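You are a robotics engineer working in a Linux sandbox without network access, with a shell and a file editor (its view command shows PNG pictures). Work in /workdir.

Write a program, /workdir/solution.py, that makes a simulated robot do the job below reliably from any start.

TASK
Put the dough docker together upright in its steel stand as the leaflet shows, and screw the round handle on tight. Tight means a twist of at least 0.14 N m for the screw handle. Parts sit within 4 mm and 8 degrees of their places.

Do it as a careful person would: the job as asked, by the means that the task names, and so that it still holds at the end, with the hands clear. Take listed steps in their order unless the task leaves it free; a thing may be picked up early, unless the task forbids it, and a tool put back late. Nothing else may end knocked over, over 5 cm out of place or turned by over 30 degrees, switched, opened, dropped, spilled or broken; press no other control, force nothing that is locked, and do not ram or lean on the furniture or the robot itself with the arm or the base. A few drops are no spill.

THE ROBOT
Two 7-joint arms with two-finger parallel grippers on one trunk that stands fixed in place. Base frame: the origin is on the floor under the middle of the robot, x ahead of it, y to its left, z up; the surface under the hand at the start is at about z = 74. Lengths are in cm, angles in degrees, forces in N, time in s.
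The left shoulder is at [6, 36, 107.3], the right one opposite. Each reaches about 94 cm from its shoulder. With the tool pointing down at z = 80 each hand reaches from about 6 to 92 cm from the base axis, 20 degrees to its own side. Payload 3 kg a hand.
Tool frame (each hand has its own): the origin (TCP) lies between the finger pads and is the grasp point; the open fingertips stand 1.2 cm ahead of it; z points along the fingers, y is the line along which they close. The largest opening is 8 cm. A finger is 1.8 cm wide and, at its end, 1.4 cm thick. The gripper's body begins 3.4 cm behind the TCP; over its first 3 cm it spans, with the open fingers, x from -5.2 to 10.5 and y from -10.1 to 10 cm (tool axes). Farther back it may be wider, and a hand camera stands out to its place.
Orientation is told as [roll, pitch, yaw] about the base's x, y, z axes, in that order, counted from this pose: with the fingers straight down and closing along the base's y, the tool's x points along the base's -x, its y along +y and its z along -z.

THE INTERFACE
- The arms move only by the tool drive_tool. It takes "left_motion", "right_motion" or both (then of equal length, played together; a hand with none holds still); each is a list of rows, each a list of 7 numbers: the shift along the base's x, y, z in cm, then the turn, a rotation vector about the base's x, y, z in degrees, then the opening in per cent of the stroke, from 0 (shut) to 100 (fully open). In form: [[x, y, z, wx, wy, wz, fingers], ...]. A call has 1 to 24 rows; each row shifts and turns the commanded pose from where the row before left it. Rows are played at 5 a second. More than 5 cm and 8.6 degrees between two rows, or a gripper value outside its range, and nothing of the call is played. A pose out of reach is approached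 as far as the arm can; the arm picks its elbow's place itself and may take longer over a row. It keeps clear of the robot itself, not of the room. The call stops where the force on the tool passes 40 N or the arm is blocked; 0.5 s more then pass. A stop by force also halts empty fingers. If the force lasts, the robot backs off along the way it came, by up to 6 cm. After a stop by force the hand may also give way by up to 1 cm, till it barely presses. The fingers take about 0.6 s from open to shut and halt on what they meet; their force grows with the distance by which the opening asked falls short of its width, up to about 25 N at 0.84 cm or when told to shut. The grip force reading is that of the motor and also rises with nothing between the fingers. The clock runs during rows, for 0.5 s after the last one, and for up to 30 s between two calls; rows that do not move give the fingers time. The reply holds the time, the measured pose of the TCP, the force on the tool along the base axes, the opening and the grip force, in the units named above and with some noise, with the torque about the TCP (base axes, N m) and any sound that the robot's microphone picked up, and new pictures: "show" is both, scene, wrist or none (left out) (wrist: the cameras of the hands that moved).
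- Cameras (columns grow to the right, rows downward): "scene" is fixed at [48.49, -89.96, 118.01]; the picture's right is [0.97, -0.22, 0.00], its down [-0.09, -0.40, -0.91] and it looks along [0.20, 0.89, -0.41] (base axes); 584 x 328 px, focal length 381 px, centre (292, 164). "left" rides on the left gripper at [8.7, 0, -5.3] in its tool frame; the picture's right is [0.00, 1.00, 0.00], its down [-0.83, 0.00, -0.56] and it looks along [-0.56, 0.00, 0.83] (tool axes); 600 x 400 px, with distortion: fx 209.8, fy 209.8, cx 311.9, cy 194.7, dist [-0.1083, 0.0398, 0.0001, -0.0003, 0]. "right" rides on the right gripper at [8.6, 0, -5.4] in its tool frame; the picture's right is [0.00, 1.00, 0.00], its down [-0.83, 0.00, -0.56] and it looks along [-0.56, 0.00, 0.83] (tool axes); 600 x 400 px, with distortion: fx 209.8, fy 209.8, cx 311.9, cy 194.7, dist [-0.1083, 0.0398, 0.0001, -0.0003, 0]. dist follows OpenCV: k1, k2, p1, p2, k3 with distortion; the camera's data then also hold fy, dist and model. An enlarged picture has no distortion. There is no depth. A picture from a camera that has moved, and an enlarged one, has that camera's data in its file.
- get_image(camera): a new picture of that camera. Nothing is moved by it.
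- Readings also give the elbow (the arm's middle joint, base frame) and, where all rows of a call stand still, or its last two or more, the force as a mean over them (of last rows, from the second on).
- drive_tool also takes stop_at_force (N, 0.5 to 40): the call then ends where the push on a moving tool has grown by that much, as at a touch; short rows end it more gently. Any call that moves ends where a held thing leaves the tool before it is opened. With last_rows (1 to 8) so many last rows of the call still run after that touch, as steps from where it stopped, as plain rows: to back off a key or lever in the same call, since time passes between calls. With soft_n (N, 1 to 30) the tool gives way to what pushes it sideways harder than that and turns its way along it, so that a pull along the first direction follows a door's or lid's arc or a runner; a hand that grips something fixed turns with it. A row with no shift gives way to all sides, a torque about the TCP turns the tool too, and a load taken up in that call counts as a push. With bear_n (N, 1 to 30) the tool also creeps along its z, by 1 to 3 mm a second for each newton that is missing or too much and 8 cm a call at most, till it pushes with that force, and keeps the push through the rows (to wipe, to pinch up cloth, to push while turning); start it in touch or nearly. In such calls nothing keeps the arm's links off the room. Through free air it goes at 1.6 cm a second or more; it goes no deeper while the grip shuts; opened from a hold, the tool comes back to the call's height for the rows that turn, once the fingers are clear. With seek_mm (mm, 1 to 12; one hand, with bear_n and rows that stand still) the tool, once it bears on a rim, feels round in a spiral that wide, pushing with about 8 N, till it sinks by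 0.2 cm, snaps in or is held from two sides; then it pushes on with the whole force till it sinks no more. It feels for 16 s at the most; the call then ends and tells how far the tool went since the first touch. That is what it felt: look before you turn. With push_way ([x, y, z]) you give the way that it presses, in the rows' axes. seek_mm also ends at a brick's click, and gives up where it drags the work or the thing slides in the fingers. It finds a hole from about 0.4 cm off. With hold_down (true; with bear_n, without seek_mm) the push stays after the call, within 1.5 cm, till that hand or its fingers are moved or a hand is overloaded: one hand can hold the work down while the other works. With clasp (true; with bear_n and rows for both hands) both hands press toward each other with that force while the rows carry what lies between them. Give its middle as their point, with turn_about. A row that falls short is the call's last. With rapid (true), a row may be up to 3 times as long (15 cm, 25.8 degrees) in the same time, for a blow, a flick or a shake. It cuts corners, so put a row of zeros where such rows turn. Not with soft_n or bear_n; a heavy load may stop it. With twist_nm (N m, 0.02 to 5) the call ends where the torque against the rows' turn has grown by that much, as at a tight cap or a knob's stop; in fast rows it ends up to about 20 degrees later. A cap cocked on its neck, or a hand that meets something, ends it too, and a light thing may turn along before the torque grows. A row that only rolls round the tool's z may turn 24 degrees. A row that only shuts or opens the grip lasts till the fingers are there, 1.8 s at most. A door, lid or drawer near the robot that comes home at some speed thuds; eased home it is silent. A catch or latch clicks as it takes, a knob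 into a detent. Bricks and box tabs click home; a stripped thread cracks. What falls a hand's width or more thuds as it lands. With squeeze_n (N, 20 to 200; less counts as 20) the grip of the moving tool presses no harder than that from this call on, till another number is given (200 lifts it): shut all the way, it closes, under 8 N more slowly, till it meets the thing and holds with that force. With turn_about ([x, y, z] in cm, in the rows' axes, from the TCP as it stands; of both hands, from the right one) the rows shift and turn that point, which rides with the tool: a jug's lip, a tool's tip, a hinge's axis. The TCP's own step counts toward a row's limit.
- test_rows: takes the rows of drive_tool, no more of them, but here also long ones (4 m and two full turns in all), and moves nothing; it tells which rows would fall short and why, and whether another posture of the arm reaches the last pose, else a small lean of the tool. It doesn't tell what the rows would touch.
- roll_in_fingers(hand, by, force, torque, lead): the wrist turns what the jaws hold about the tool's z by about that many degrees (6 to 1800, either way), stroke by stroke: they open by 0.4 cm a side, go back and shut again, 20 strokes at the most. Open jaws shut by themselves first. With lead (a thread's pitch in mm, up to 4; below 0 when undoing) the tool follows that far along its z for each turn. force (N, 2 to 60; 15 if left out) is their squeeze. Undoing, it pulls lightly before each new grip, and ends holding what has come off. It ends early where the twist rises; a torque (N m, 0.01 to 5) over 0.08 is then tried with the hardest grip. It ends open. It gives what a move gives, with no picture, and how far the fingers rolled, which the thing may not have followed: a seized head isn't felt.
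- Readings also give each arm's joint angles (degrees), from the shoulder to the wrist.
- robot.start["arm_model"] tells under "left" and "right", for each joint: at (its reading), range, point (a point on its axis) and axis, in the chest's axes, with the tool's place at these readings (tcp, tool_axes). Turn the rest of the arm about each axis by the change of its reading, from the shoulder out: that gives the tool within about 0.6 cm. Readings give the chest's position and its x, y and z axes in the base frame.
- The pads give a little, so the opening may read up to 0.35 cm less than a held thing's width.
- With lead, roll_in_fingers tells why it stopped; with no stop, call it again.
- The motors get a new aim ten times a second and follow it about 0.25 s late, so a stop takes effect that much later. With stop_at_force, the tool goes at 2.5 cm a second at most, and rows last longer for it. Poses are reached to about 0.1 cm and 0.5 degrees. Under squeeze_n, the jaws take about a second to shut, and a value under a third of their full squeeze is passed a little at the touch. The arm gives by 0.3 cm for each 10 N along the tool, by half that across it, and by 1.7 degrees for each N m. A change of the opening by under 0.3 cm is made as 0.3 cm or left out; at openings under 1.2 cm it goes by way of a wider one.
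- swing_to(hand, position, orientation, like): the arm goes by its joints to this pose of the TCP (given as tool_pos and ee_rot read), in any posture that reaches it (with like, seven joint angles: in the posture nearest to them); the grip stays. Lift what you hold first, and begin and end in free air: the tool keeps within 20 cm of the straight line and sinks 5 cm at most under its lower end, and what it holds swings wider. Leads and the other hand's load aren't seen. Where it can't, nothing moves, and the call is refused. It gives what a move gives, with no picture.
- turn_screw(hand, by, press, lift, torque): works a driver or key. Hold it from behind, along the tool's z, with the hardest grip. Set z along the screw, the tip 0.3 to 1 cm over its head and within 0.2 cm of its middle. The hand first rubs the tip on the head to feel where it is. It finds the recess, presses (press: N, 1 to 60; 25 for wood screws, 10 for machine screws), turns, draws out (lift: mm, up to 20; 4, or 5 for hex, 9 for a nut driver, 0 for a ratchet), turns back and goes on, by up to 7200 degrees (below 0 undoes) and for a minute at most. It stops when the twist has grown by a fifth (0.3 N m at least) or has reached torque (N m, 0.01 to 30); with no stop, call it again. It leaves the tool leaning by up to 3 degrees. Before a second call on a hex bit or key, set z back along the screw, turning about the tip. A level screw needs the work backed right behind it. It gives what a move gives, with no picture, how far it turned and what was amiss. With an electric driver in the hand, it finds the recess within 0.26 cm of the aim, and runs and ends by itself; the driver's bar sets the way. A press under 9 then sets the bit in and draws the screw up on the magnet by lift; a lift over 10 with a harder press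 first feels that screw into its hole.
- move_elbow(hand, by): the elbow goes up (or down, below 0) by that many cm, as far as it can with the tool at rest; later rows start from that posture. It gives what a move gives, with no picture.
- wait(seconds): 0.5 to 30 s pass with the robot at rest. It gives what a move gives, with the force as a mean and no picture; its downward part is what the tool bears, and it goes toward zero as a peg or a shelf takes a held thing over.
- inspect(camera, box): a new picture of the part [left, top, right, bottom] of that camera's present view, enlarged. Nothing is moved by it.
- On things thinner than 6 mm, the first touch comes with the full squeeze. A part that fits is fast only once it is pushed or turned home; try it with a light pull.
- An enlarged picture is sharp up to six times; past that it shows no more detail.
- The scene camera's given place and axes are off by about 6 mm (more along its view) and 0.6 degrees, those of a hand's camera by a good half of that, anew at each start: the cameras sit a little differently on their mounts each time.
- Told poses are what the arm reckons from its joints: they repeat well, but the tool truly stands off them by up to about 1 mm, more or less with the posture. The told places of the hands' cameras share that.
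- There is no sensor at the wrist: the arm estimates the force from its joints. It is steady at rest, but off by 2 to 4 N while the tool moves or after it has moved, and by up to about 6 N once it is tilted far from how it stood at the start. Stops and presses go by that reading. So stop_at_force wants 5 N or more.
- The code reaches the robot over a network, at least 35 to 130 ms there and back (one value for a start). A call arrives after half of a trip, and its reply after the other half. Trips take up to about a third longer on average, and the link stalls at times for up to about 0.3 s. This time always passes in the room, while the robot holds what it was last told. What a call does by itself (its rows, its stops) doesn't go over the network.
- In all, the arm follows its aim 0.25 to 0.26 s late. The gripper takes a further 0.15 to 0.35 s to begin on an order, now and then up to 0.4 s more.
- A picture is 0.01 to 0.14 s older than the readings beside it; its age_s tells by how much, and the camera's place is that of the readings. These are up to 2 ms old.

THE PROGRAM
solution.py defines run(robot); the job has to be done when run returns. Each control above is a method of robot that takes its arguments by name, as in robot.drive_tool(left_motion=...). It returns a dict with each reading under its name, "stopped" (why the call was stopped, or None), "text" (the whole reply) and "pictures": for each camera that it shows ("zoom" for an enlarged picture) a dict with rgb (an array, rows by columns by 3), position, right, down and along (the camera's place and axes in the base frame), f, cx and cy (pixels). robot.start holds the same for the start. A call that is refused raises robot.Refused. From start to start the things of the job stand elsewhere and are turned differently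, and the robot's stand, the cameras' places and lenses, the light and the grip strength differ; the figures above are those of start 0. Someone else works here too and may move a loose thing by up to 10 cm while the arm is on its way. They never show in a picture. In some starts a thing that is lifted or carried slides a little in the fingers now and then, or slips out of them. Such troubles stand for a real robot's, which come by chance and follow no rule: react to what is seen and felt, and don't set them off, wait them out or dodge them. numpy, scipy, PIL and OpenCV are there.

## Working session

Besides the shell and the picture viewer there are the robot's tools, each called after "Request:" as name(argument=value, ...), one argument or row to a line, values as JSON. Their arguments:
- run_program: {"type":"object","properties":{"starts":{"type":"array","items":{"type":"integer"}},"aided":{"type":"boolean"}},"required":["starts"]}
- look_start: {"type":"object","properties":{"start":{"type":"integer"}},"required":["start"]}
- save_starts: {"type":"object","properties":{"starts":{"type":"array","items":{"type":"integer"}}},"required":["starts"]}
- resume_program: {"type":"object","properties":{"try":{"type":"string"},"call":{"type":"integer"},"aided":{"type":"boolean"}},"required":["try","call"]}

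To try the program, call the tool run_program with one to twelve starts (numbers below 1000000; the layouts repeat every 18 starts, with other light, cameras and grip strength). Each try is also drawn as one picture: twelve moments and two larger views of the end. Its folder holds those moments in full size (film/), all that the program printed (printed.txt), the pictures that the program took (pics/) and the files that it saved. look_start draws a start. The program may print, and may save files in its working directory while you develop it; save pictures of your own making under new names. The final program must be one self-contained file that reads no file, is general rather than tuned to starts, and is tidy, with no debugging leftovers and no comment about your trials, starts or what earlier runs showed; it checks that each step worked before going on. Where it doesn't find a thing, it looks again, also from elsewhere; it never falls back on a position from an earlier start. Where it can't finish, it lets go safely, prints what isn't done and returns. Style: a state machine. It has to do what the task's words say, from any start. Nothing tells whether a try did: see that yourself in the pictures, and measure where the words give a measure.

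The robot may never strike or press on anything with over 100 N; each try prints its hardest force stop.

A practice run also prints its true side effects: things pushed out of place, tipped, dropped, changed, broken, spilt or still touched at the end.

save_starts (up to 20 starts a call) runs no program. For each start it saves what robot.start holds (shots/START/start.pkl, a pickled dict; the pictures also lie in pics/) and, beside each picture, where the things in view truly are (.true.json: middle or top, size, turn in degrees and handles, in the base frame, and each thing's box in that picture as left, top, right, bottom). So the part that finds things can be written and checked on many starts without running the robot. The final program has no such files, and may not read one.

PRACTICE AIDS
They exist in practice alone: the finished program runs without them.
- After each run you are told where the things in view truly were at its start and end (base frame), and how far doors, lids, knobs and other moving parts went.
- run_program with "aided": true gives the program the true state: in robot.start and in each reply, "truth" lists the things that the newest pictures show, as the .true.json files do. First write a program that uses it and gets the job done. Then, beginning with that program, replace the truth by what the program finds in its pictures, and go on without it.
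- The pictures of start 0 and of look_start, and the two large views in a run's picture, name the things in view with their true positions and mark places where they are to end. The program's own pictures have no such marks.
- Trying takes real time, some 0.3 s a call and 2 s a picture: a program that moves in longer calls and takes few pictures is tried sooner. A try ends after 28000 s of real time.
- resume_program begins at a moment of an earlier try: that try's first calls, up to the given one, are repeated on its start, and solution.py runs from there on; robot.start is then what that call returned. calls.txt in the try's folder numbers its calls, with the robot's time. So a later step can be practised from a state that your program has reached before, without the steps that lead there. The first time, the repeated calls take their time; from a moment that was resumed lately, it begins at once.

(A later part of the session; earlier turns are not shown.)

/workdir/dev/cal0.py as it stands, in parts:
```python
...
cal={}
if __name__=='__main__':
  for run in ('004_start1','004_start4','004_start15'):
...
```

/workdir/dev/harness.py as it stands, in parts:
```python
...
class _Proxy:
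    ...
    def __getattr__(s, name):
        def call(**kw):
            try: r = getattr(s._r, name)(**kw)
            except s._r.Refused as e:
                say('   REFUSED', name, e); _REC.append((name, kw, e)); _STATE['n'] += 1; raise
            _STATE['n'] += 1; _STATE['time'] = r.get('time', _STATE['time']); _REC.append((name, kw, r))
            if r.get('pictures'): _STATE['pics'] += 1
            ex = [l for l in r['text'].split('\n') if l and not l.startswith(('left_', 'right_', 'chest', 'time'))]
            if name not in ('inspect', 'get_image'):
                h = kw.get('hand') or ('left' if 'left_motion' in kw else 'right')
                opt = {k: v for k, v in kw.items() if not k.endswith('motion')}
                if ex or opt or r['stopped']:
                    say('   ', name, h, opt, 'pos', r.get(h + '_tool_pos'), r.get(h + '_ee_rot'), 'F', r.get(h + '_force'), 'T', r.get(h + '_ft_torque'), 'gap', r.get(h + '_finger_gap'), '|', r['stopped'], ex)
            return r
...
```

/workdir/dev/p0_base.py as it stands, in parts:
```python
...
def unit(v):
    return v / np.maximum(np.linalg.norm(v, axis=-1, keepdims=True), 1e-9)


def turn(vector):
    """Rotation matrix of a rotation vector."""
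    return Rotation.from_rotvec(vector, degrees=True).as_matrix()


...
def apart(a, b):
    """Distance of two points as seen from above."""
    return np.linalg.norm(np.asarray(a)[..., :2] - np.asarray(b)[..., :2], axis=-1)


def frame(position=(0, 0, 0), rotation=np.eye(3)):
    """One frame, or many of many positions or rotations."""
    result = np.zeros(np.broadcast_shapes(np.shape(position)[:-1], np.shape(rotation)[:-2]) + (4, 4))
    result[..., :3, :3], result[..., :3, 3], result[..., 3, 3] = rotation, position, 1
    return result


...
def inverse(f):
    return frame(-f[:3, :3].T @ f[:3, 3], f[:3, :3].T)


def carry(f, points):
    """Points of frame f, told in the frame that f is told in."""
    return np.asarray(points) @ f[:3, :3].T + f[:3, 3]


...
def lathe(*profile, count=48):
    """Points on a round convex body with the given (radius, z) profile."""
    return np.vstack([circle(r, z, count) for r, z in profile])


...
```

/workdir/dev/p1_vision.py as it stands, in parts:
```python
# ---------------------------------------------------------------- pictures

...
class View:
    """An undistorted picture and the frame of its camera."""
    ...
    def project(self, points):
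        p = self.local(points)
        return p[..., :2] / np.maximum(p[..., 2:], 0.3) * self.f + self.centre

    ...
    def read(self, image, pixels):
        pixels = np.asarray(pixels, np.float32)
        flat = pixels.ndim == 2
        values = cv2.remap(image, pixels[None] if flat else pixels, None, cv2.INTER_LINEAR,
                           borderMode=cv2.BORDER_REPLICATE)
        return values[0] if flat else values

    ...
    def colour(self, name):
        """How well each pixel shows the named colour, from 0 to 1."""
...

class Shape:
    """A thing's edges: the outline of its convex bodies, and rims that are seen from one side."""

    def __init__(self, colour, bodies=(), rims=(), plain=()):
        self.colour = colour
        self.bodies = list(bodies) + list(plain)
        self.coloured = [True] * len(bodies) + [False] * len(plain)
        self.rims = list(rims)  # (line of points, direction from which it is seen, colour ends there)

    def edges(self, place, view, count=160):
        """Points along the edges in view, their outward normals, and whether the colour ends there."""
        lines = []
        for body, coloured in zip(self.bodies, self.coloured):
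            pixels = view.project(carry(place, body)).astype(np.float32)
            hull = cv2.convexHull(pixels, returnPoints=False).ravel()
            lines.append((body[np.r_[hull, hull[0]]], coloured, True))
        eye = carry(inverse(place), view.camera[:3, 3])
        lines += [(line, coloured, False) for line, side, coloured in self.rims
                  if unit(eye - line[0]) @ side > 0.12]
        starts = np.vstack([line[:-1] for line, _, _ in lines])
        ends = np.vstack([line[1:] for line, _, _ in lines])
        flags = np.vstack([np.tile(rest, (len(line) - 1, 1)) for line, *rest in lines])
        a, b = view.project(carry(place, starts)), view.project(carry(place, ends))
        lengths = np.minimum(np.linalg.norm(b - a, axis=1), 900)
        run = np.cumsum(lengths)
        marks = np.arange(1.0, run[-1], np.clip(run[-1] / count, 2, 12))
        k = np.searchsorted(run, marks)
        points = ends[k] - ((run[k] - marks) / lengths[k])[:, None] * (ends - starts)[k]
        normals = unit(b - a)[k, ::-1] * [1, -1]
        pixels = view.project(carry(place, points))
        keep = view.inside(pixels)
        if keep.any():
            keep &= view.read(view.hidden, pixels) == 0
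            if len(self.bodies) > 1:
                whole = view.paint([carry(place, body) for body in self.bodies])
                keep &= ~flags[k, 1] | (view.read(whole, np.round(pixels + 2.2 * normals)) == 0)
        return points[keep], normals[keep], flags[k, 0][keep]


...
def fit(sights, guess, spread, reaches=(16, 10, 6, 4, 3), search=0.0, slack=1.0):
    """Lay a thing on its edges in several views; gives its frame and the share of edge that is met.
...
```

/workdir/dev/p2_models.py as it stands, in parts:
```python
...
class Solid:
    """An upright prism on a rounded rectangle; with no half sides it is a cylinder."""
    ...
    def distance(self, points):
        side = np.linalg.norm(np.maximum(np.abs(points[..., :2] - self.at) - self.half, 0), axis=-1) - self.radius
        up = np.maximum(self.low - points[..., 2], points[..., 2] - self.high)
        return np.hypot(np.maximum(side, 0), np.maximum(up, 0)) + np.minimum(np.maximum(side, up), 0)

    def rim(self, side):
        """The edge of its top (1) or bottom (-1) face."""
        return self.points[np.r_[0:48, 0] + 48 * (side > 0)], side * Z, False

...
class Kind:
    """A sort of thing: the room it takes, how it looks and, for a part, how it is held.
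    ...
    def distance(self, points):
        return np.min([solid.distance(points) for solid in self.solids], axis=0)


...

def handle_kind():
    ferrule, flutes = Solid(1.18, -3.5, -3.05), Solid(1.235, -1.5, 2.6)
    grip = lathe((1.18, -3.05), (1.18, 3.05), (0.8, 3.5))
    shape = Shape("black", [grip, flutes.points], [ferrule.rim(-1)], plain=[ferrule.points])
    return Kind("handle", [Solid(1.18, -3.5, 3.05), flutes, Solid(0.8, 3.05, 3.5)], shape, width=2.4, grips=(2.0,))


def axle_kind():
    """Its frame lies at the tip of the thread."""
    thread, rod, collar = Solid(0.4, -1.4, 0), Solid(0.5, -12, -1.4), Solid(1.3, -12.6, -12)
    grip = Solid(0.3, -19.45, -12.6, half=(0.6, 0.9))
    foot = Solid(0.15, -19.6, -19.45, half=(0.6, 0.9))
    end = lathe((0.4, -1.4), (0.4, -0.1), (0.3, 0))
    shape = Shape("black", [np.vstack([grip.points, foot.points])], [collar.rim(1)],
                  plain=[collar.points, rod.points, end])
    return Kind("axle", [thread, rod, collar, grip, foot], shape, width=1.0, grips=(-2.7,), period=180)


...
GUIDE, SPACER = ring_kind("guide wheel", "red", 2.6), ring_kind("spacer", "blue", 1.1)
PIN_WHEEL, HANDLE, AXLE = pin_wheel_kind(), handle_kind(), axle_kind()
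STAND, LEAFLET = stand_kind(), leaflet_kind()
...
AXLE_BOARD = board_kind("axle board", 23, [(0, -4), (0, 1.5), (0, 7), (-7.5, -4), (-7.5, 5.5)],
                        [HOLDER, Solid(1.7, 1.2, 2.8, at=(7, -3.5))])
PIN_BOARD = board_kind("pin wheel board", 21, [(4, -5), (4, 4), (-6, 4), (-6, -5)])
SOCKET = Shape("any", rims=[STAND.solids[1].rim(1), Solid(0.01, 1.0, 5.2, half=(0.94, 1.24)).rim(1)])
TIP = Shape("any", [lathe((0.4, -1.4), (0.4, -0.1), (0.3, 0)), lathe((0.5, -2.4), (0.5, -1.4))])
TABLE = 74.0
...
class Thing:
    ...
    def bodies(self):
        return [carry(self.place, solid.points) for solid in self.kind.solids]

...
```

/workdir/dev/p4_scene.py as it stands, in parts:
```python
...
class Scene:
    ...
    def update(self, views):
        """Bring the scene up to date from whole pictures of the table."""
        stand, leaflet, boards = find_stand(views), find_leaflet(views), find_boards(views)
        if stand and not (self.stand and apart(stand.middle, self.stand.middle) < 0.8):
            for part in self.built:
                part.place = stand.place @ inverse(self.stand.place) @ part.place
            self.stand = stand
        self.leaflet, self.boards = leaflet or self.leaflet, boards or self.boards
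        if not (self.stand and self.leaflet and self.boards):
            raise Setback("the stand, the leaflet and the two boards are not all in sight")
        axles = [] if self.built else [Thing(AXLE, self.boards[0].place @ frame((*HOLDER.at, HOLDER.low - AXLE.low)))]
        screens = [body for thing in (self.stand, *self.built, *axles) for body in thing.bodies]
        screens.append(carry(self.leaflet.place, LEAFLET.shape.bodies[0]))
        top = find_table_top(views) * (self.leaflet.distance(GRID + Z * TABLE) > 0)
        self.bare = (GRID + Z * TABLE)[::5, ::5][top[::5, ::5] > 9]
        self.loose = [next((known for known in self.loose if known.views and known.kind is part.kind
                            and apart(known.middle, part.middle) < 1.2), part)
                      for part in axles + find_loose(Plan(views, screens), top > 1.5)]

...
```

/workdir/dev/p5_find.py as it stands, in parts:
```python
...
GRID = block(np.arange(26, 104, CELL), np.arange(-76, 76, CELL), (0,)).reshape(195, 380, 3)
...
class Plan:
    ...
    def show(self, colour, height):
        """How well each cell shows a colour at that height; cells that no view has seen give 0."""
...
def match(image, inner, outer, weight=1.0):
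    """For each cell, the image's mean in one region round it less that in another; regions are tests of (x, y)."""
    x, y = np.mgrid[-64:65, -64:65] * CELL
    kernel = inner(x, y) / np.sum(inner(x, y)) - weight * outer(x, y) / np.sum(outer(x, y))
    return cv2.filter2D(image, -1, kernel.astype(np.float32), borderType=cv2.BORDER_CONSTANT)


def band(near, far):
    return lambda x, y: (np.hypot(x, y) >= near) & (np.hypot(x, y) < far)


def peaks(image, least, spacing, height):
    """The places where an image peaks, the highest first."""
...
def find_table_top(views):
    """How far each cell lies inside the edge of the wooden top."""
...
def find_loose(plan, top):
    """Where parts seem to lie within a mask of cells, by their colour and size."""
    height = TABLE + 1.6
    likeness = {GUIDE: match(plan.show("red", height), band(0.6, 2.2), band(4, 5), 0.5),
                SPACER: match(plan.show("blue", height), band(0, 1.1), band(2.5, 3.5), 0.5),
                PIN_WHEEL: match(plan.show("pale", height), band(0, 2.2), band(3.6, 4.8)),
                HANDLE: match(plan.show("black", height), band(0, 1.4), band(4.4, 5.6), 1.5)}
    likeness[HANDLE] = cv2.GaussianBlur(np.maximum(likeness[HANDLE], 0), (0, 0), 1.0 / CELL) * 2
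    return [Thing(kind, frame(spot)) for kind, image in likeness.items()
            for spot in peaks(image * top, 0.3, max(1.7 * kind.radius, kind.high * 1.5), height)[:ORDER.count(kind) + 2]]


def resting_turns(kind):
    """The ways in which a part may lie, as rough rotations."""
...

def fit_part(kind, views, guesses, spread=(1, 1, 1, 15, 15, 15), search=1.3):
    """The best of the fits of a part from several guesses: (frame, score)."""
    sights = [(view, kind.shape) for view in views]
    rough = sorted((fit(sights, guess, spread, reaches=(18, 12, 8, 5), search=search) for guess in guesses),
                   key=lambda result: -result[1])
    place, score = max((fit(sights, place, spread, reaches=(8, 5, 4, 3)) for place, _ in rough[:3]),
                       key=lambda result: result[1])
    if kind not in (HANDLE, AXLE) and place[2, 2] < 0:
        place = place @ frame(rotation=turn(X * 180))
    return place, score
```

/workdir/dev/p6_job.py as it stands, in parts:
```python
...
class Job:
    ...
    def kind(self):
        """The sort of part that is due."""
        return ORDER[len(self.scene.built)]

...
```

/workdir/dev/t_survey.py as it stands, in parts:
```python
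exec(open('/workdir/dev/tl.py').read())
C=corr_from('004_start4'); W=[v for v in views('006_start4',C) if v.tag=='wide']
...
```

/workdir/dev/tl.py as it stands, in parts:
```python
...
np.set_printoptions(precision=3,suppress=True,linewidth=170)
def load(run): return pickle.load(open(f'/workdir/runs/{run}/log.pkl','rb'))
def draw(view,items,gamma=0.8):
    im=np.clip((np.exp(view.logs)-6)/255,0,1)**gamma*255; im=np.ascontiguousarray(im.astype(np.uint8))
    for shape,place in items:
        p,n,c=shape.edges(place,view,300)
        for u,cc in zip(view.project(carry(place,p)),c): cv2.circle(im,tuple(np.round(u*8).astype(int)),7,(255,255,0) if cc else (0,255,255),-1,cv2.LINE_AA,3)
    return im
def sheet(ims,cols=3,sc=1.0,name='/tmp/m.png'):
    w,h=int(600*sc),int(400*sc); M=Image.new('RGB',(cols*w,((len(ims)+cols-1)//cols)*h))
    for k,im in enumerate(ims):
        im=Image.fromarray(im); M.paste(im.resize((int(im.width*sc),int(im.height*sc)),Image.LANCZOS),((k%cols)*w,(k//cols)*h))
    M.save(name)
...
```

```bash
cd /workdir; wc -l dev/p*.py; cat runs/007_start12/log.txt; cat runs/007_start12/printed.txt; du -sh runs/007_start12
cat > dev/rv.py <<'E'
# usage: rv.py run cols scale  item...   (item: fN = fit N (all its views), N = view index)
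exec(open('/workdir/dev/tl.py').read())
KINDS={k.name:k for k in [GUIDE, SPACER, PIN_WHEEL, HANDLE, AXLE, STAND, LEAFLET, AXLE_BOARD, PIN_BOARD]}
SHAPES={**{n:k.shape for n,k in KINDS.items()},'tip':TIP,'socket':SOCKET}
def rec(run):
    import glob
    d=run if os.path.isdir(run) else (glob.glob(f'/workdir/runs/{run}')+glob.glob(f'/workdir/runs/{run}*'))[0]
    return pickle.load(open(d+'/rec.pkl','rb'))
def getview(R,i):
    pics=R['rec'][i][2]['pictures']; p=pics.get('zoom') or list(pics.values())[0]
    m=R['views'].get(i); v=View(p,m['tone']) if m else View(p); v.idx=i
    if m: v.camera,v.tool,v.gap,v.side=m['camera'],m['tool'],m['gap'],m['side']; v.hidden=np.unpackbits(m['hidden'])[:v.hidden.size].reshape(v.hidden.shape)
    return v
def label(im,t):
    cv2.putText(im,t,(4,20),cv2.FONT_HERSHEY_SIMPLEX,.7,(0,0,0),4); cv2.putText(im,t,(4,20),cv2.FONT_HERSHEY_SIMPLEX,.7,(255,255,0),1); return im
if __name__=='__main__' and len(sys.argv)>4:
    R=rec(sys.argv[1]); ims=[]
    for it in sys.argv[4:]:
        if it[0] in 'fl':
            f=R['fits'][int(it[1:])]
            for i in (f[1] if it[0]=='f' else f[1][-1:]): ims.append(label(draw(getview(R,i),[(SHAPES[f[0]],f[2])]),f'{it} v{i} {f[3]:.2f}'))
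        else: ims.append(label(draw(getview(R,int(it)),[]),it))
    sheet(ims,int(sys.argv[2]),float(sys.argv[3]))
E
python3 dev/rv.py 007 5 0.5 f0 f1 f2 f3 f4 f5 f6 f7 f8 f9 f10
```

```text
  113 dev/p0_base.py
  211 dev/p1_vision.py
  139 dev/p2_models.py
  242 dev/p3_arm.py
  235 dev/p4_scene.py
  145 dev/p5_find.py
  260 dev/p6_job.py
 1345 total
[0 t0] STATE calibrate 0
[1 t3]     drive_tool right {} pos [41.97, -35.93, 101.99] [0.0, 0.1, 0.1] F [0.5, 0.6, -0.6] T [-0.09, 0.18, 0.0] gap 8.01 | None ["right joints allow a turn about the tool's z of: [170.0, -260.0]"]
[2 t3]     drive_tool left {} pos [41.98, 36.0, 101.96] [-0.2, 0.0, 0.1] F [-1.3, 1.1, 0.2] T [-0.28, -0.25, 0.14] gap 8.01 | None ["left joints allow a turn about the tool's z of: [260.0, -170.0]"]
[3 t5]     drive_tool left {} pos [41.98, 36.02, 102.01] [-0.1, 0.0, 0.1] F [-1.7, 0.7, 0.4] T [-0.24, -0.23, 0.14] gap 1.96 | None ["left joints allow a turn about the tool's z of: [260.0, -170.0]"]
[5 t6]     drive_tool left {} pos [41.98, 36.02, 102.01] [-0.1, 0.0, 0.1] F [-1.6, 0.8, 0.5] T [-0.26, -0.23, 0.13] gap 8.01 | None ["left joints allow a turn about the tool's z of: [260.0, -170.0]"]
[7 t6]   calib left [ 0.06 -0.03  0.4 ] [-0.06 -0.04 -0.13] score 0.92
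[8 t7]     drive_tool right {} pos [42.01, -35.96, 102.01] [0.0, 0.1, 0.1] F [0.1, 0.5, -1.2] T [-0.03, 0.14, 0.05] gap 8.01 | None ["right joints allow a turn about the tool's z of: [170.0, -260.0]"]
[9 t9]     drive_tool right {} pos [42.01, -35.96, 102.02] [0.0, 0.1, 0.1] F [0.2, 0.6, -1.2] T [-0.03, 0.14, 0.05] gap 2.03 | None ["right joints allow a turn about the tool's z of: [170.0, -260.0]"]
[11 t11]     drive_tool right {} pos [42.01, -35.96, 102.02] [0.0, 0.1, 0.1] F [0.1, 0.6, -1.2] T [-0.04, 0.13, 0.04] gap 8.01 | None ["right joints allow a turn about the tool's z of: [170.0, -260.0]"]
[13 t11]   calib right [-0.21  0.04  0.15] [-0.42  0.   -0.01] score 0.96
[13 t11] STATE survey 0
[14 t12]     drive_tool left {} pos [41.98, 36.02, 102.01] [-0.1, 0.0, 0.1] F [-1.7, 0.6, 0.4] T [-0.23, -0.24, 0.13] gap 8.01 | None ["left joints allow a turn about the tool's z of: [260.0, -170.0]"]
[16 t14]     drive_tool left {} pos [65.98, 35.97, 101.97] [-0.1, 0.1, 0.1] F [-1.0, -0.4, -2.3] T [-0.18, -0.25, 0.17] gap 8.01 | None ["left joints allow a turn about the tool's z of: [210.0, -120.0]"]
[18 t16]     drive_tool left {} pos [65.96, 9.95, 101.99] [0.1, 0.0, 0.1] F [-1.7, 0.0, -0.4] T [-0.09, -0.13, 0.16] gap 8.01 | None ["left joints allow a turn about the tool's z of: [260.0, -100.0]"]
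[20 t18]     drive_tool left {} pos [45.99, 12.03, 101.93] [-0.1, -0.1, 0.1] F [-1.3, 0.4, -1.1] T [-0.15, -0.17, 0.23] gap 8.01 | None ["left joints allow a turn about the tool's z of: [240.0, -90.0]"]
[22 t20]     drive_tool left {} pos [41.96, 36.04, 102.01] [-0.2, 0.0, 0.1] F [-1.1, 1.5, 0.7] T [-0.22, -0.13, 0.13] gap 8.01 | None ["left joints allow a turn about the tool's z of: [260.0, -170.0]"]
[23 t21]     drive_tool right {} pos [42.0, -35.96, 102.01] [0.0, 0.1, 0.1] F [-0.6, -0.3, -3.4] T [-0.07, -0.21, -0.12] gap 8.01 | None ["right joints allow a turn about the tool's z of: [170.0, -260.0]"]
[25 t23]     drive_tool right {} pos [66.02, -35.93, 101.97] [0.0, 0.2, 0.1] F [-3.2, -0.2, -0.8] T [-0.23, -0.3, -0.04] gap 8.01 | None ["right joints allow a turn about the tool's z of: [120.0, -210.0]"]
[27 t25]     drive_tool right {} pos [66.01, -10.01, 102.02] [-0.1, 0.1, 0.1] F [0.6, -2.1, -2.3] T [0.16, -0.01, -0.08] gap 8.01 | None ["right joints allow a turn about the tool's z of: [100.0, -240.0]"]
[29 t27]     drive_tool right {} pos [46.05, -11.99, 102.03] [0.0, -0.1, 0.1] F [-1.9, -0.8, -2.2] T [-0.02, -0.27, -0.05] gap 8.01 | None ["right joints allow a turn about the tool's z of: [90.0, -240.0]"]
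[30 t27]   views [14, 16, 18, 20, 23, 25, 27, 29] tones [ 0.21 -0.4   5.08  0.26 -0.43  5.09]
[30 t27]   fixtures stand [74.49 11.45] 0.6 0.72; leaflet [90.46 11.71] -0.3 0.64; axle board [ 72.44 -12.8 ] 5.2 0.69; pin wheel board [72.8  34.95] -1.1 0.61
[30 t27]   loose axle [78.92 -6.69]; guide wheel [ 61.2 -23.2]; guide wheel [ 84.4 -22. ]; spacer [ 73.6 -22.4]; spacer [84.4 -9.2]; spacer [78.   1.2]; pin wheel [81.2 43.6]; pin wheel [82.8 34.4]; pin wheel [62.4 27.2]; pin wheel [64.4 42. ]; pin wheel [101.6  70.4]; pin wheel [102.   -9.6]; handle [73.2 -9.6]; handle [66.8 70.4]; handle [56.4 70.4]
[31 t31]     drive_tool right {} pos [73.22, 1.01, 99.06] [0.2, 0.2, 21.8] F [-0.9, -1.4, -1.5] T [0.11, -0.14, -0.12] gap 8.01 | None ["right joints allow a turn about the tool's z of: [120.0, -230.0]"]
[33 t32]     drive_tool right {} pos [80.14, -16.15, 99.07] [0.2, 0.1, 21.7] F [0.3, 1.0, 0.8] T [-0.26, 0.16, -0.03] gap 8.01 | None ["right joints allow a turn about the tool's z of: [140.0, -210.0]"]
[34 t32]   fit#0 axle [31, 33] [78.82 -6.61 94.69] axis [-0.  0.  1.] tilt 0.1 yaw -0.5 score 0.71 (0.0s)
[35 t35]     drive_tool right {} pos [61.74, -2.79, 98.99] [0.1, 0.1, 13.0] F [-0.9, -0.6, -0.7] T [0.12, -0.16, -0.12] gap 8.01 | None ["right joints allow a turn about the tool's z of: [110.0, -260.0]"]
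[37 t37]     drive_tool right {} pos [52.73, -32.23, 99.01] [0.2, 0.1, 13.0] F [0.0, 0.3, -1.5] T [-0.18, 0.09, -0.03] gap 8.01 | None ["right joints allow a turn about the tool's z of: [120.0, -200.0]"]
[38 t37]   fit#1 guide wheel [35, 37] [ 61.22 -22.86  75.48] axis [-0.42 -0.04  0.9 ] tilt 25.2 yaw 6.8 score 0.95 (0.2s)
[39 t40]     drive_tool right {} pos [80.01, -35.96, 99.04] [-0.1, 0.0, 10.0] F [-1.5, -0.4, -4.2] T [0.0, -0.18, 0.08] gap 8.01 | None ["right joints allow a turn about the tool's z of: [140.0, -210.0]"]
[41 t42]     drive_tool right {} pos [75.46, -10.45, 99.05] [-0.2, -0.2, 10.1] F [0.0, -2.6, -2.2] T [0.06, -0.08, -0.14] gap 8.01 | None ["right joints allow a turn about the tool's z of: [120.0, -230.0]"]
[42 t42]   fit#2 guide wheel [39, 41] [ 84.83 -21.78  75.41] axis [ 0.29 -0.28  0.91] tilt 23.9 yaw -64.0 score 0.93 (0.2s)
[43 t43]     drive_tool right {} pos [68.75, -5.7, 99.0] [0.0, 0.0, 11.2] F [-1.1, -1.2, -1.1] T [0.17, -0.2, 0.21] gap 8.01 | None ["right joints allow a turn about the tool's z of: [120.0, -230.0]"]
[45 t46]     drive_tool right {} pos [69.44, -36.46, 99.01] [0.1, 0.0, 11.3] F [-1.0, 0.7, -0.6] T [-0.11, -0.02, 0.13] gap 8.01 | None ["right joints allow a turn about the tool's z of: [160.0, -200.0]"]
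[46 t46]   fit#3 spacer [43, 45] [ 73.65 -22.48  75.61] axis [-0.02 -0.01  1.  ] tilt 1.1 yaw 1.1 score 0.92 (0.2s)
[47 t47]     drive_tool right {} pos [71.7, -40.83, 99.02] [0.2, 0.1, 18.6] F [-2.1, 1.0, 0.0] T [-0.22, 0.02, -0.09] gap 8.01 | None ["right joints allow a turn about the tool's z of: [170.0, -190.0]"]
[49 t50]     drive_tool right {} pos [72.38, -5.95, 99.06] [0.0, 0.1, 19.0] F [-0.5, -0.2, -2.6] T [-0.12, -0.12, 0.0] gap 8.01 | None ["right joints allow a turn about the tool's z of: [130.0, -230.0]"]
[50 t50]   fit#4 spacer [47, 49] [85.18 -8.96 74.83] axis [ 1.   -0.07  0.03] tilt 88.4 yaw -37.4 score 0.84 (0.2s)
[51 t53]     drive_tool right {} pos [41.87, -36.01, 101.96] [0.3, -0.2, -0.1] F [-1.8, -0.1, -2.3] T [0.12, -0.14, -0.02] gap 8.01 | None ["right joints allow a turn about the tool's z of: [170.0, -260.0]"]
[52 t56]     drive_tool left {} pos [77.56, 15.77, 99.01] [-0.1, 0.3, -25.7] F [-2.3, -0.2, -0.6] T [-0.15, -0.24, 0.12] gap 8.01 | None ["left joints allow a turn about the tool's z of: [210.0, -140.0]"]
[54 t58]     drive_tool left {} pos [66.29, -7.48, 98.97] [0.0, 0.2, -25.7] F [-0.5, 1.9, 0.4] T [-0.3, -0.02, 0.13] gap 8.01 | None ["left joints allow a turn about the tool's z of: [240.0, -120.0]"]
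[55 t58]   fit#5 spacer [52, 54] [79.    1.18 74.37] axis [-0.56  0.66  0.51] tilt 59.4 yaw 127.4 score 0.48 (0.2s)
[56 t61]     drive_tool left {} pos [81.53, 26.23, 98.97] [-0.1, 0.3, 5.5] F [-0.6, -0.5, -0.8] T [0.11, -0.12, 0.3] gap 8.01 | None ["left joints allow a turn about the tool's z of: [230.0, -110.0]"]
[58 t63]     drive_tool left {} pos [73.13, 55.88, 99.0] [-0.2, -0.2, 5.9] F [-1.3, -0.8, -0.7] T [-0.03, -0.18, 0.15] gap 8.01 | None ["left joints allow a turn about the tool's z of: [210.0, -140.0]"]
[59 t63]   fit#6 pin wheel [56, 58] [80.89 43.61 75.99] axis [-0.01 -0.    1.  ] tilt 0.6 yaw 18.6 score 0.71 (0.5s)
[60 t65]     drive_tool left {} pos [76.27, 47.55, 99.03] [-0.1, -0.1, -1.1] F [0.0, -0.3, -2.0] T [-0.14, -0.12, 0.17] gap 8.01 | None ["left joints allow a turn about the tool's z of: [210.0, -140.0]"]
[62 t67]     drive_tool left {} pos [80.94, 17.05, 99.02] [0.1, 0.0, -1.1] F [-1.8, 0.3, -1.3] T [-0.06, -0.34, 0.05] gap 8.01 | None ["left joints allow a turn about the tool's z of: [230.0, -110.0]"]
[63 t67]   fit#7 pin wheel [60, 62] [82.6  34.42 75.97] axis [-0.01 -0.    1.  ] tilt 0.6 yaw 0.6 score 0.73 (0.4s)
[64 t70]     drive_tool left {} pos [64.38, 6.9, 99.01] [0.1, -0.1, -8.9] F [-0.9, 0.0, -1.1] T [-0.03, -0.1, 0.07] gap 8.01 | None ["left joints allow a turn about the tool's z of: [250.0, -110.0]"]
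[66 t72]     drive_tool left {} pos [53.19, 35.66, 99.04] [0.0, -0.1, -8.9] F [-0.1, 0.8, -2.1] T [-0.22, -0.19, 0.13] gap 8.01 | None ["left joints allow a turn about the tool's z of: [200.0, -120.0]"]
[67 t72]   fit#8 pin wheel [64, 66] [62.22 26.99 75.98] axis [-0.01 -0.    1.  ] tilt 0.4 yaw 27.0 score 0.74 (0.4s)
[68 t74]     drive_tool left {} pos [54.82, 34.22, 99.0] [0.1, 0.1, 5.8] F [-1.2, 0.3, -0.7] T [-0.12, -0.07, 0.11] gap 8.01 | None ["left joints allow a turn about the tool's z of: [210.0, -110.0]"]
[70 t76]     drive_tool left {} pos [67.39, 62.38, 99.01] [0.0, 0.1, 5.7] F [-0.8, 0.8, -1.5] T [-0.3, -0.13, 0.01] gap 8.01 | None ["left joints allow a turn about the tool's z of: [200.0, -160.0]"]
[71 t76]   fit#9 pin wheel [68, 70] [64.59 41.94 76.03] axis [-0.01  0.    1.  ] tilt 0.7 yaw 15.6 score 0.71 (0.4s)
[72 t78]     drive_tool left {} pos [69.37, 73.61, 99.01] [-0.3, 0.1, 20.0] F [-1.9, 0.6, -1.9] T [-0.19, -0.27, 0.28] gap 8.01 | None ["left joints allow a turn about the tool's z of: [200.0, -150.0]"]
[74 t80]     drive_tool left {} pos [78.68, 47.69, 99.0] [-0.1, 0.0, 19.9] F [-2.3, 0.0, -1.6] T [-0.12, -0.26, 0.23] gap 8.01 | None ["left joints allow a turn about the tool's z of: [230.0, -120.0]"]
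[75 t80]   fit#10 pin wheel [72, 74] [103.13  71.85  74.32] axis [-0.31  0.39  0.86] tilt 30.2 yaw -1.6 score 0.07 (0.4s)
[76 t82]     drive_tool left {} pos [71.73, 59.8, 99.02] [-0.3, 0.0, 19.9] F [-1.0, 0.9, -1.3] T [-0.21, -0.19, 0.16] gap 8.01 | None ["left joints allow a turn about the tool's z of: [220.0, -140.0]"]
[78 t84]     drive_tool left {} pos [71.73, 59.78, 98.99] [-0.2, 0.0, 19.9] F [-1.1, 0.8, -1.4] T [-0.2, -0.21, 0.16] gap 8.01 | None ["left joints allow a turn about the tool's z of: [220.0, -140.0]"]
[79 t84]   fit#11 pin wheel [76, 78] [101.82  70.97  76.3 ] axis [-0.35  0.61  0.71] tilt 44.7 yaw -6.8 score 0.22 (0.4s)
[80 t87]     drive_tool left {} pos [41.79, 36.02, 101.92] [0.3, -0.2, 0.0] F [-1.1, 1.1, -0.8] T [-0.22, -0.11, 0.19] gap 8.01 | None ["left joints allow a turn about the tool's z of: [260.0, -170.0]"]
[81 t89]     drive_tool right {} pos [71.57, -18.01, 99.02] [0.0, 0.3, 15.4] F [-1.0, -1.3, -0.4] T [-0.03, -0.08, -0.03] gap 8.01 | None ["right joints allow a turn about the tool's z of: [140.0, -220.0]"]
[83 t91]     drive_tool right {} pos [77.47, -30.55, 98.96] [0.1, 0.3, 15.4] F [-2.2, 0.3, -2.8] T [-0.07, -0.09, -0.08] gap 8.01 | None ["right joints allow a turn about the tool's z of: [150.0, -210.0]"]
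[84 t91]   fit#12 pin wheel [81, 83] [100.47  -9.37  75.64] axis [0.28 0.74 0.61] tilt 52.2 yaw 11.1 score 0.08 (0.4s)
[85 t92]     drive_tool right {} pos [77.48, -30.54, 98.99] [0.1, 0.3, 15.4] F [-2.1, 0.2, -2.8] T [-0.06, -0.09, -0.08] gap 8.01 | None ["right joints allow a turn about the tool's z of: [150.0, -210.0]"]
[87 t94]     drive_tool right {} pos [71.52, -17.91, 98.98] [0.0, 0.3, 15.4] F [-0.5, 0.2, -1.6] T [-0.07, 0.03, -0.03] gap 8.01 | None ["right joints allow a turn about the tool's z of: [140.0, -220.0]"]
[88 t94]   fit#13 pin wheel [85, 87] [ 98.7  -10.45  76.94] axis [0.27 0.73 0.62] tilt 51.4 yaw 3.4 score 0.08 (0.3s)
[89 t95]     drive_tool right {} pos [71.59, -24.08, 98.99] [0.2, 0.2, 21.2] F [-1.9, -0.8, -1.4] T [0.02, -0.09, -0.21] gap 8.01 | None ["right joints allow a turn about the tool's z of: [160.0, -200.0]"]
[91 t98]     drive_tool right {} pos [65.51, 6.08, 98.96] [0.0, 0.3, 21.2] F [0.6, -0.7, -1.8] T [0.0, 0.09, 0.02] gap 8.01 | None ["right joints allow a turn about the tool's z of: [120.0, -230.0]"]
[92 t98]   fit#14 handle [89, 91] [72.84 -9.23 76.27] axis [ 0.86 -0.5  -0.06] tilt 93.6 yaw 150.0 score 0.48 (0.2s)
[93 t101]     drive_tool right {} pos [41.9, -36.09, 101.93] [0.0, -0.1, 0.0] F [-2.2, 0.1, -1.9] T [0.0, -0.09, -0.16] gap 8.01 | None ["right joints allow a turn about the tool's z of: [170.0, -260.0]"]
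[94 t104]     drive_tool left {} pos [67.11, 55.92, 98.94] [0.3, 0.2, 29.5] F [-0.8, 1.0, -1.0] T [-0.23, -0.22, 0.19] gap 8.01 | None ["left joints allow a turn about the tool's z of: [220.0, -140.0]"]
[96 t106]     drive_tool left {} pos [56.83, 84.95, 98.96] [0.2, 0.0, 29.5] F [-1.0, -0.3, -1.2] T [-0.04, -0.11, 0.17] gap 8.01 | None ["left joints allow a turn about the tool's z of: [200.0, -150.0]"]
[97 t106]   fit#15 handle [94, 96] [66.91 70.8  75.43] axis [ 1.   -0.01  0.01] tilt 89.6 yaw 89.0 score 0.12 (0.2s)
[98 t108]     drive_tool left {} pos [54.42, 78.38, 98.96] [0.0, 0.0, 29.6] F [-1.2, -1.0, 0.3] T [-0.13, -0.09, 0.12] gap 8.01 | None ["left joints allow a turn about the tool's z of: [200.0, -160.0]"]
[100 t110]     drive_tool left {} pos [74.04, 61.76, 98.91] [0.1, 0.2, 29.6] F [-2.3, -0.1, -0.1] T [-0.21, -0.18, 0.13] gap 8.01 | None ["left joints allow a turn about the tool's z of: [230.0, -130.0]"]
[101 t110]   fit#16 handle [98, 100] [66.74 70.77 76.33] axis [ 1.   -0.01  0.  ] tilt 89.8 yaw 89.3 score 0.17 (0.2s)
[102 t111]     drive_tool left {} pos [71.64, 57.0, 99.01] [-0.2, -0.1, 34.2] F [-0.3, 1.0, -1.3] T [-0.23, 0.16, 0.16] gap 8.01 | None ["left joints allow a turn about the tool's z of: [230.0, -120.0]"]
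[104 t114]     drive_tool left {} pos [43.83, 70.38, 98.93] [-0.2, 0.0, 34.1] F [-1.7, 0.5, -1.9] T [-0.15, -0.16, 0.22] gap 8.01 | None ["left joints allow a turn about the tool's z of: [200.0, -120.0]"]
[105 t114]   fit#17 handle [102, 104] [56.07 70.24 76.22] axis [-0.86 -0.51 -0.09] tilt 95.3 yaw 6.3 score 0.05 (0.2s)
[106 t116]     drive_tool left {} pos [51.64, 58.96, 98.93] [0.0, 0.1, 34.4] F [-2.5, 1.1, 0.3] T [-0.33, -0.19, 0.21] gap 8.01 | None ["left joints allow a turn about the tool's z of: [210.0, -110.0]"]
[108 t118]     drive_tool left {} pos [49.29, 89.71, 98.95] [-0.1, 0.1, 34.3] F [-0.6, 0.1, -0.3] T [-0.22, -0.14, 0.16] gap 8.01 | None ["left joints allow a turn about the tool's z of: [190.0, -160.0]"]
[109 t118]   fit#18 handle [106, 108] [56.18 70.97 75.45] axis [-1.   -0.02  0.01] tilt 89.4 yaw -89.6 score 0.10 (0.2s)
97M	runs/007_start12
```

View /tmp/m.png

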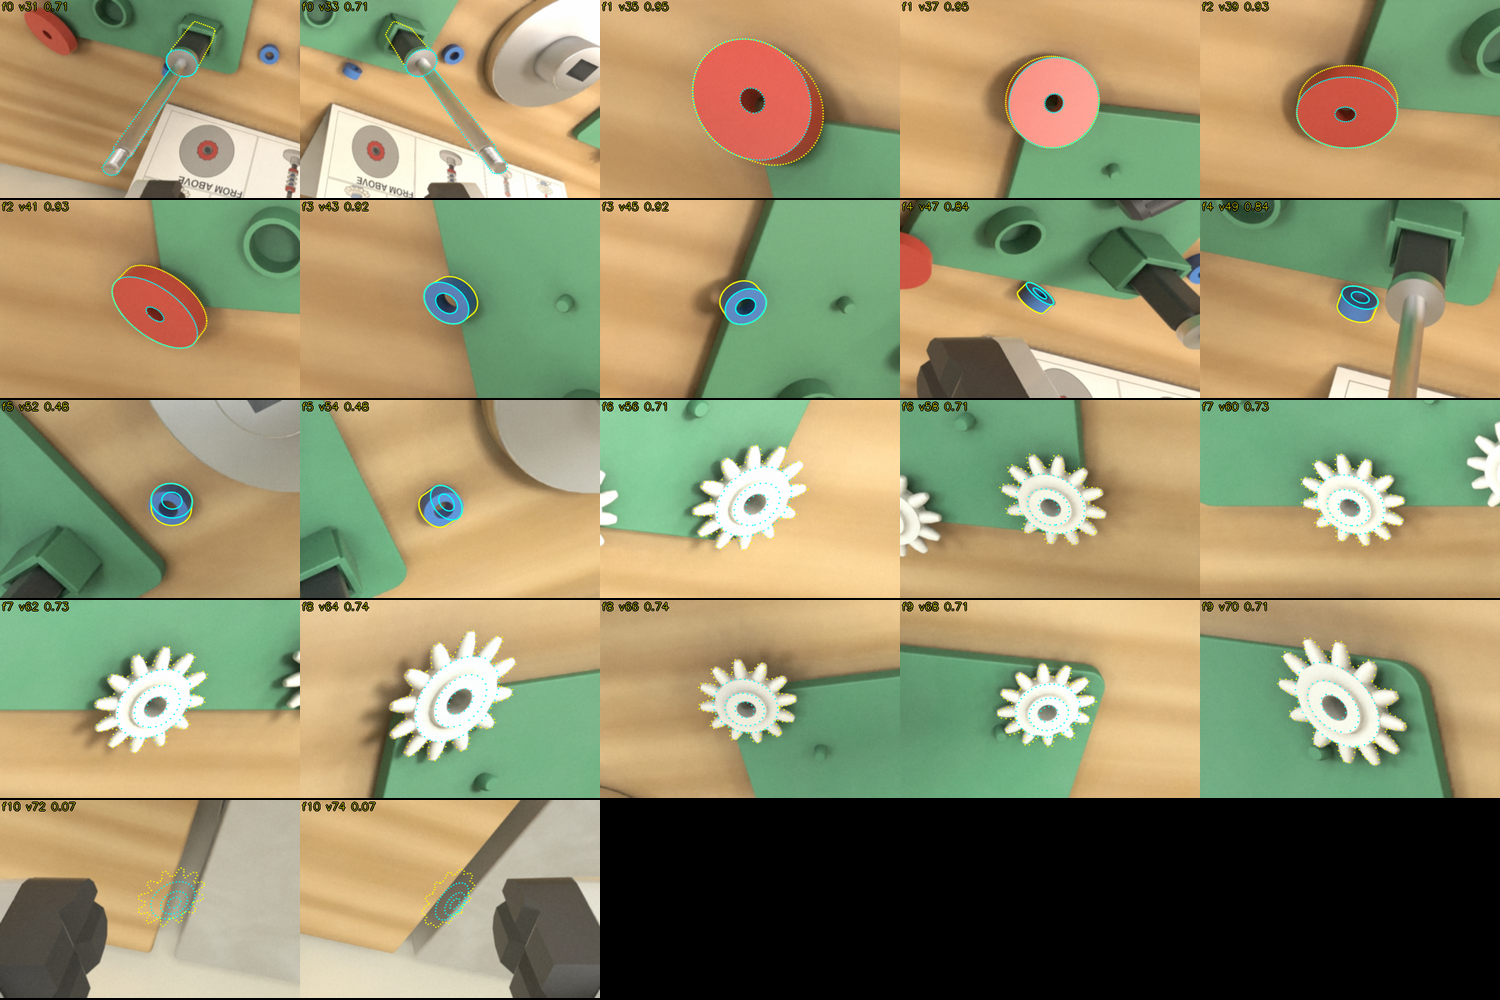

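```bash
cd /workdir
sed -i "s/if l and not l.startswith(('left_', 'right_', 'chest', 'time'))\]/if l and not l.startswith(('left_', 'right_', 'chest', 'time')) and 'joints allow' not in l]/" dev/harness.py
python3 dev/rv.py 007 2 1 f14 89 91
```

```text
(no output)
```

View /tmp/m.png

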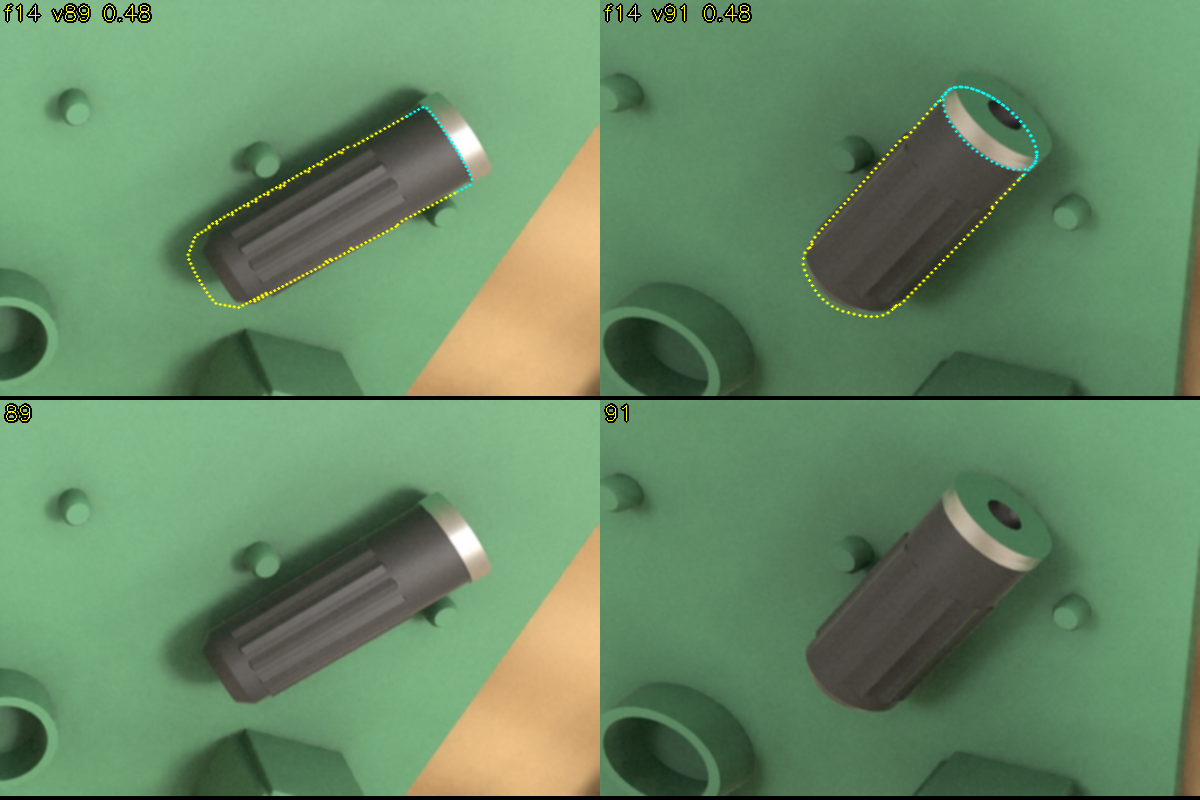

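```bash
cd /workdir
python3 - <<'E'
s=open('dev/p1_vision.py').read()
a=s.index("class Shape:"); b=s.index("        a, b = view.project(carry(place, starts))")
s=s[:a]+'''class Shape:
    """A thing's edges: the outline of its convex bodies, and lines on its faces.

    The plain bodies lack its colour. A line is given as its points, the normals of the face that it
    lies on, and whether the colour ends there.
    """

    def __init__(self, colour, bodies=(), lines=(), plain=()):
        self.colour, self.lines = colour, list(lines)
        self.bodies = list(bodies) + list(plain)
        self.coloured = [True] * len(bodies) + [False] * len(plain)

    def edges(self, place, view, count=160):
        """Points along the edges in view, their outward normals, and whether the colour ends there."""
        pieces = []
        for body, coloured in zip(self.bodies, self.coloured):
            hull = cv2.convexHull(view.project(carry(place, body)).astype(np.float32), returnPoints=False).ravel()
            pieces.append((body[hull], body[np.roll(hull, -1)], np.tile((coloured, True), (len(hull), 1))))
        eye = carry(inverse(place), view.camera[:3, 3])
        for line, face, coloured in self.lines:
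            k = np.flatnonzero((unit(eye - line) * face).sum(1)[:-1] > 0.12)
            pieces.append((line[k], line[k + 1], np.tile((coloured, False), (len(k), 1))))
        starts, ends, flags = (np.vstack(column) for column in zip(*pieces))
        if not len(starts):
            return starts, starts[:, :2], flags[:, 0]
'''+s[b:]
open('dev/p1_vision.py','w').write(s)
s=open('dev/p2_models.py').read()
s=s.replace("rims=[","lines=[")
a=s.index("def handle_kind"); b=s.index("def axle_kind")
s=s[:a]+'''def handle_kind():
    """Its steel ferrule is at the lower end."""
    ferrule, flutes, bore = Solid(1.18, -3.5, -3.0), Solid(1.235, -1.5, 2.6), Solid(0.42, -3.5, -2.0)
    grip, seam = lathe((1.18, -3.0), (1.18, 3.05), (0.8, 3.5)), ferrule.rim(1)[0]
    shape = Shape("black", [grip, flutes.points], [ferrule.rim(-1), bore.rim(-1), (seam[::-1], unit(seam[::-1] * [1, 1, 0]), True)],
                  plain=[ferrule.points])
    return Kind("handle", [Solid(1.18, -3.5, 3.05), flutes, Solid(0.8, 3.05, 3.5)], shape, width=2.4, grips=(1.9,))


'''+s[b:]
s=s.replace("grips=(-2.7,)","grips=(-3.0,)")
open('dev/p2_models.py','w').write(s)
s=open('dev/p5_find.py').read()
s=s.replace('''def fit_part(kind''','''def resting_places(kind, middle):
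    return [frame(middle, axes) @ frame(-Z * (kind.low + kind.high) / 2) for axes in resting_turns(kind)]


def fit_part(kind''')
s=s.replace('''    height = TABLE + 1.6
    likeness = {GUIDE: match(plan.show("red", height), band(0.6, 2.2), band(4, 5), 0.5),
                SPACER: match(plan.show("blue", height), band(0, 1.1), band(2.5, 3.5), 0.5),
                PIN_WHEEL: match(plan.show("pale", height), band(0, 2.2), band(3.6, 4.8)),
                HANDLE: match(plan.show("black", height), band(0, 1.4), band(4.4, 5.6), 1.5)}
''','''    height = TABLE + 1.6
    red, blue, pale, black = (plan.show(colour, height) * top for colour in ("red", "blue", "pale", "black"))
    likeness = {GUIDE: match(red, band(0.6, 2.2), band(4, 5), 0.5),
                SPACER: match(blue, band(0, 1.1), band(2.5, 3.5), 0.5),
                PIN_WHEEL: match(pale, band(0, 2.2), band(3.6, 4.8)),
                HANDLE: match(black, band(0, 1.4), band(4.4, 5.6), 1.5)}
''').replace("peaks(image * top, 0.3,","peaks(image, 0.3,")
open('dev/p5_find.py','w').write(s)
s=open('dev/p4_scene.py').read()
s=s.replace("        top = find_table_top(views) * (self.leaflet.distance(GRID + Z * TABLE) > 0)\n","""        top = find_table_top(views) * (self.leaflet.distance(GRID + Z * TABLE) > 0)
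        top *= np.min([apart(GRID, arm.shoulder) for arm in self.arms], axis=0) < 92
""").replace("top > 1.5)","top > 2)")
open('dev/p4_scene.py','w').write(s)
E
cat > dev/t2.py <<'E'
exec(open('/workdir/dev/rv.py').read())
R=rec('007'); ims=[]
for kind,idx,mid in((HANDLE,(89,91),(73.2,-9.6,75.6)),(SPACER,(52,54),(78,1.2,75.6))):
    V=[getview(R,i) for i in idx]
    for rep in range(2):
        p,s=fit_part(kind,V,resting_places(kind,mid)); mid=p[:3,3]; print(kind.name,p[:3,3],p[:3,2],s)
    ims+=[draw(v,[(kind.shape,p)]) for v in V]
    if kind is HANDLE:
        for flip in(0,1):
            sh=Shape('black',kind.shape.bodies[:2],kind.shape.lines[:2]+[(l[::-1],f[::-1],c) if flip else (l,f,c) for l,f,c in kind.shape.lines[2:]],kind.shape.bodies[2:])
            print('flip',flip,fit([(v,sh) for v in V],p,[1,1,1,9,9,9])[1])
        print('reversed',[round(fit([(v,kind.shape) for v in V],p@frame(Z*d,turn(X*180)),[1,1,1,9,9,9])[1],2) for d in(-.5,0,.5)])
sheet(ims,2,.7)
E
python3 dev/t2.py
```

```text
handle [72.729 -9.21  76.36 ] [-0.863  0.505  0.016] 0.501848449309484
handle [72.399 -9.031 76.499] [ 0.861 -0.508 -0.008] 0.708391197564324
flip 0 0.7110040415338261
flip 1 0.6561001473557725
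reversed [np.float64(0.45), np.float64(0.48), np.float64(0.49)]
spacer [79.004  1.176 74.366] [-0.557  0.656  0.51 ] 0.47970266043869
spacer [79.052  1.133 74.263] [-0.012  0.014  1.   ] 0.8816008055759305
```

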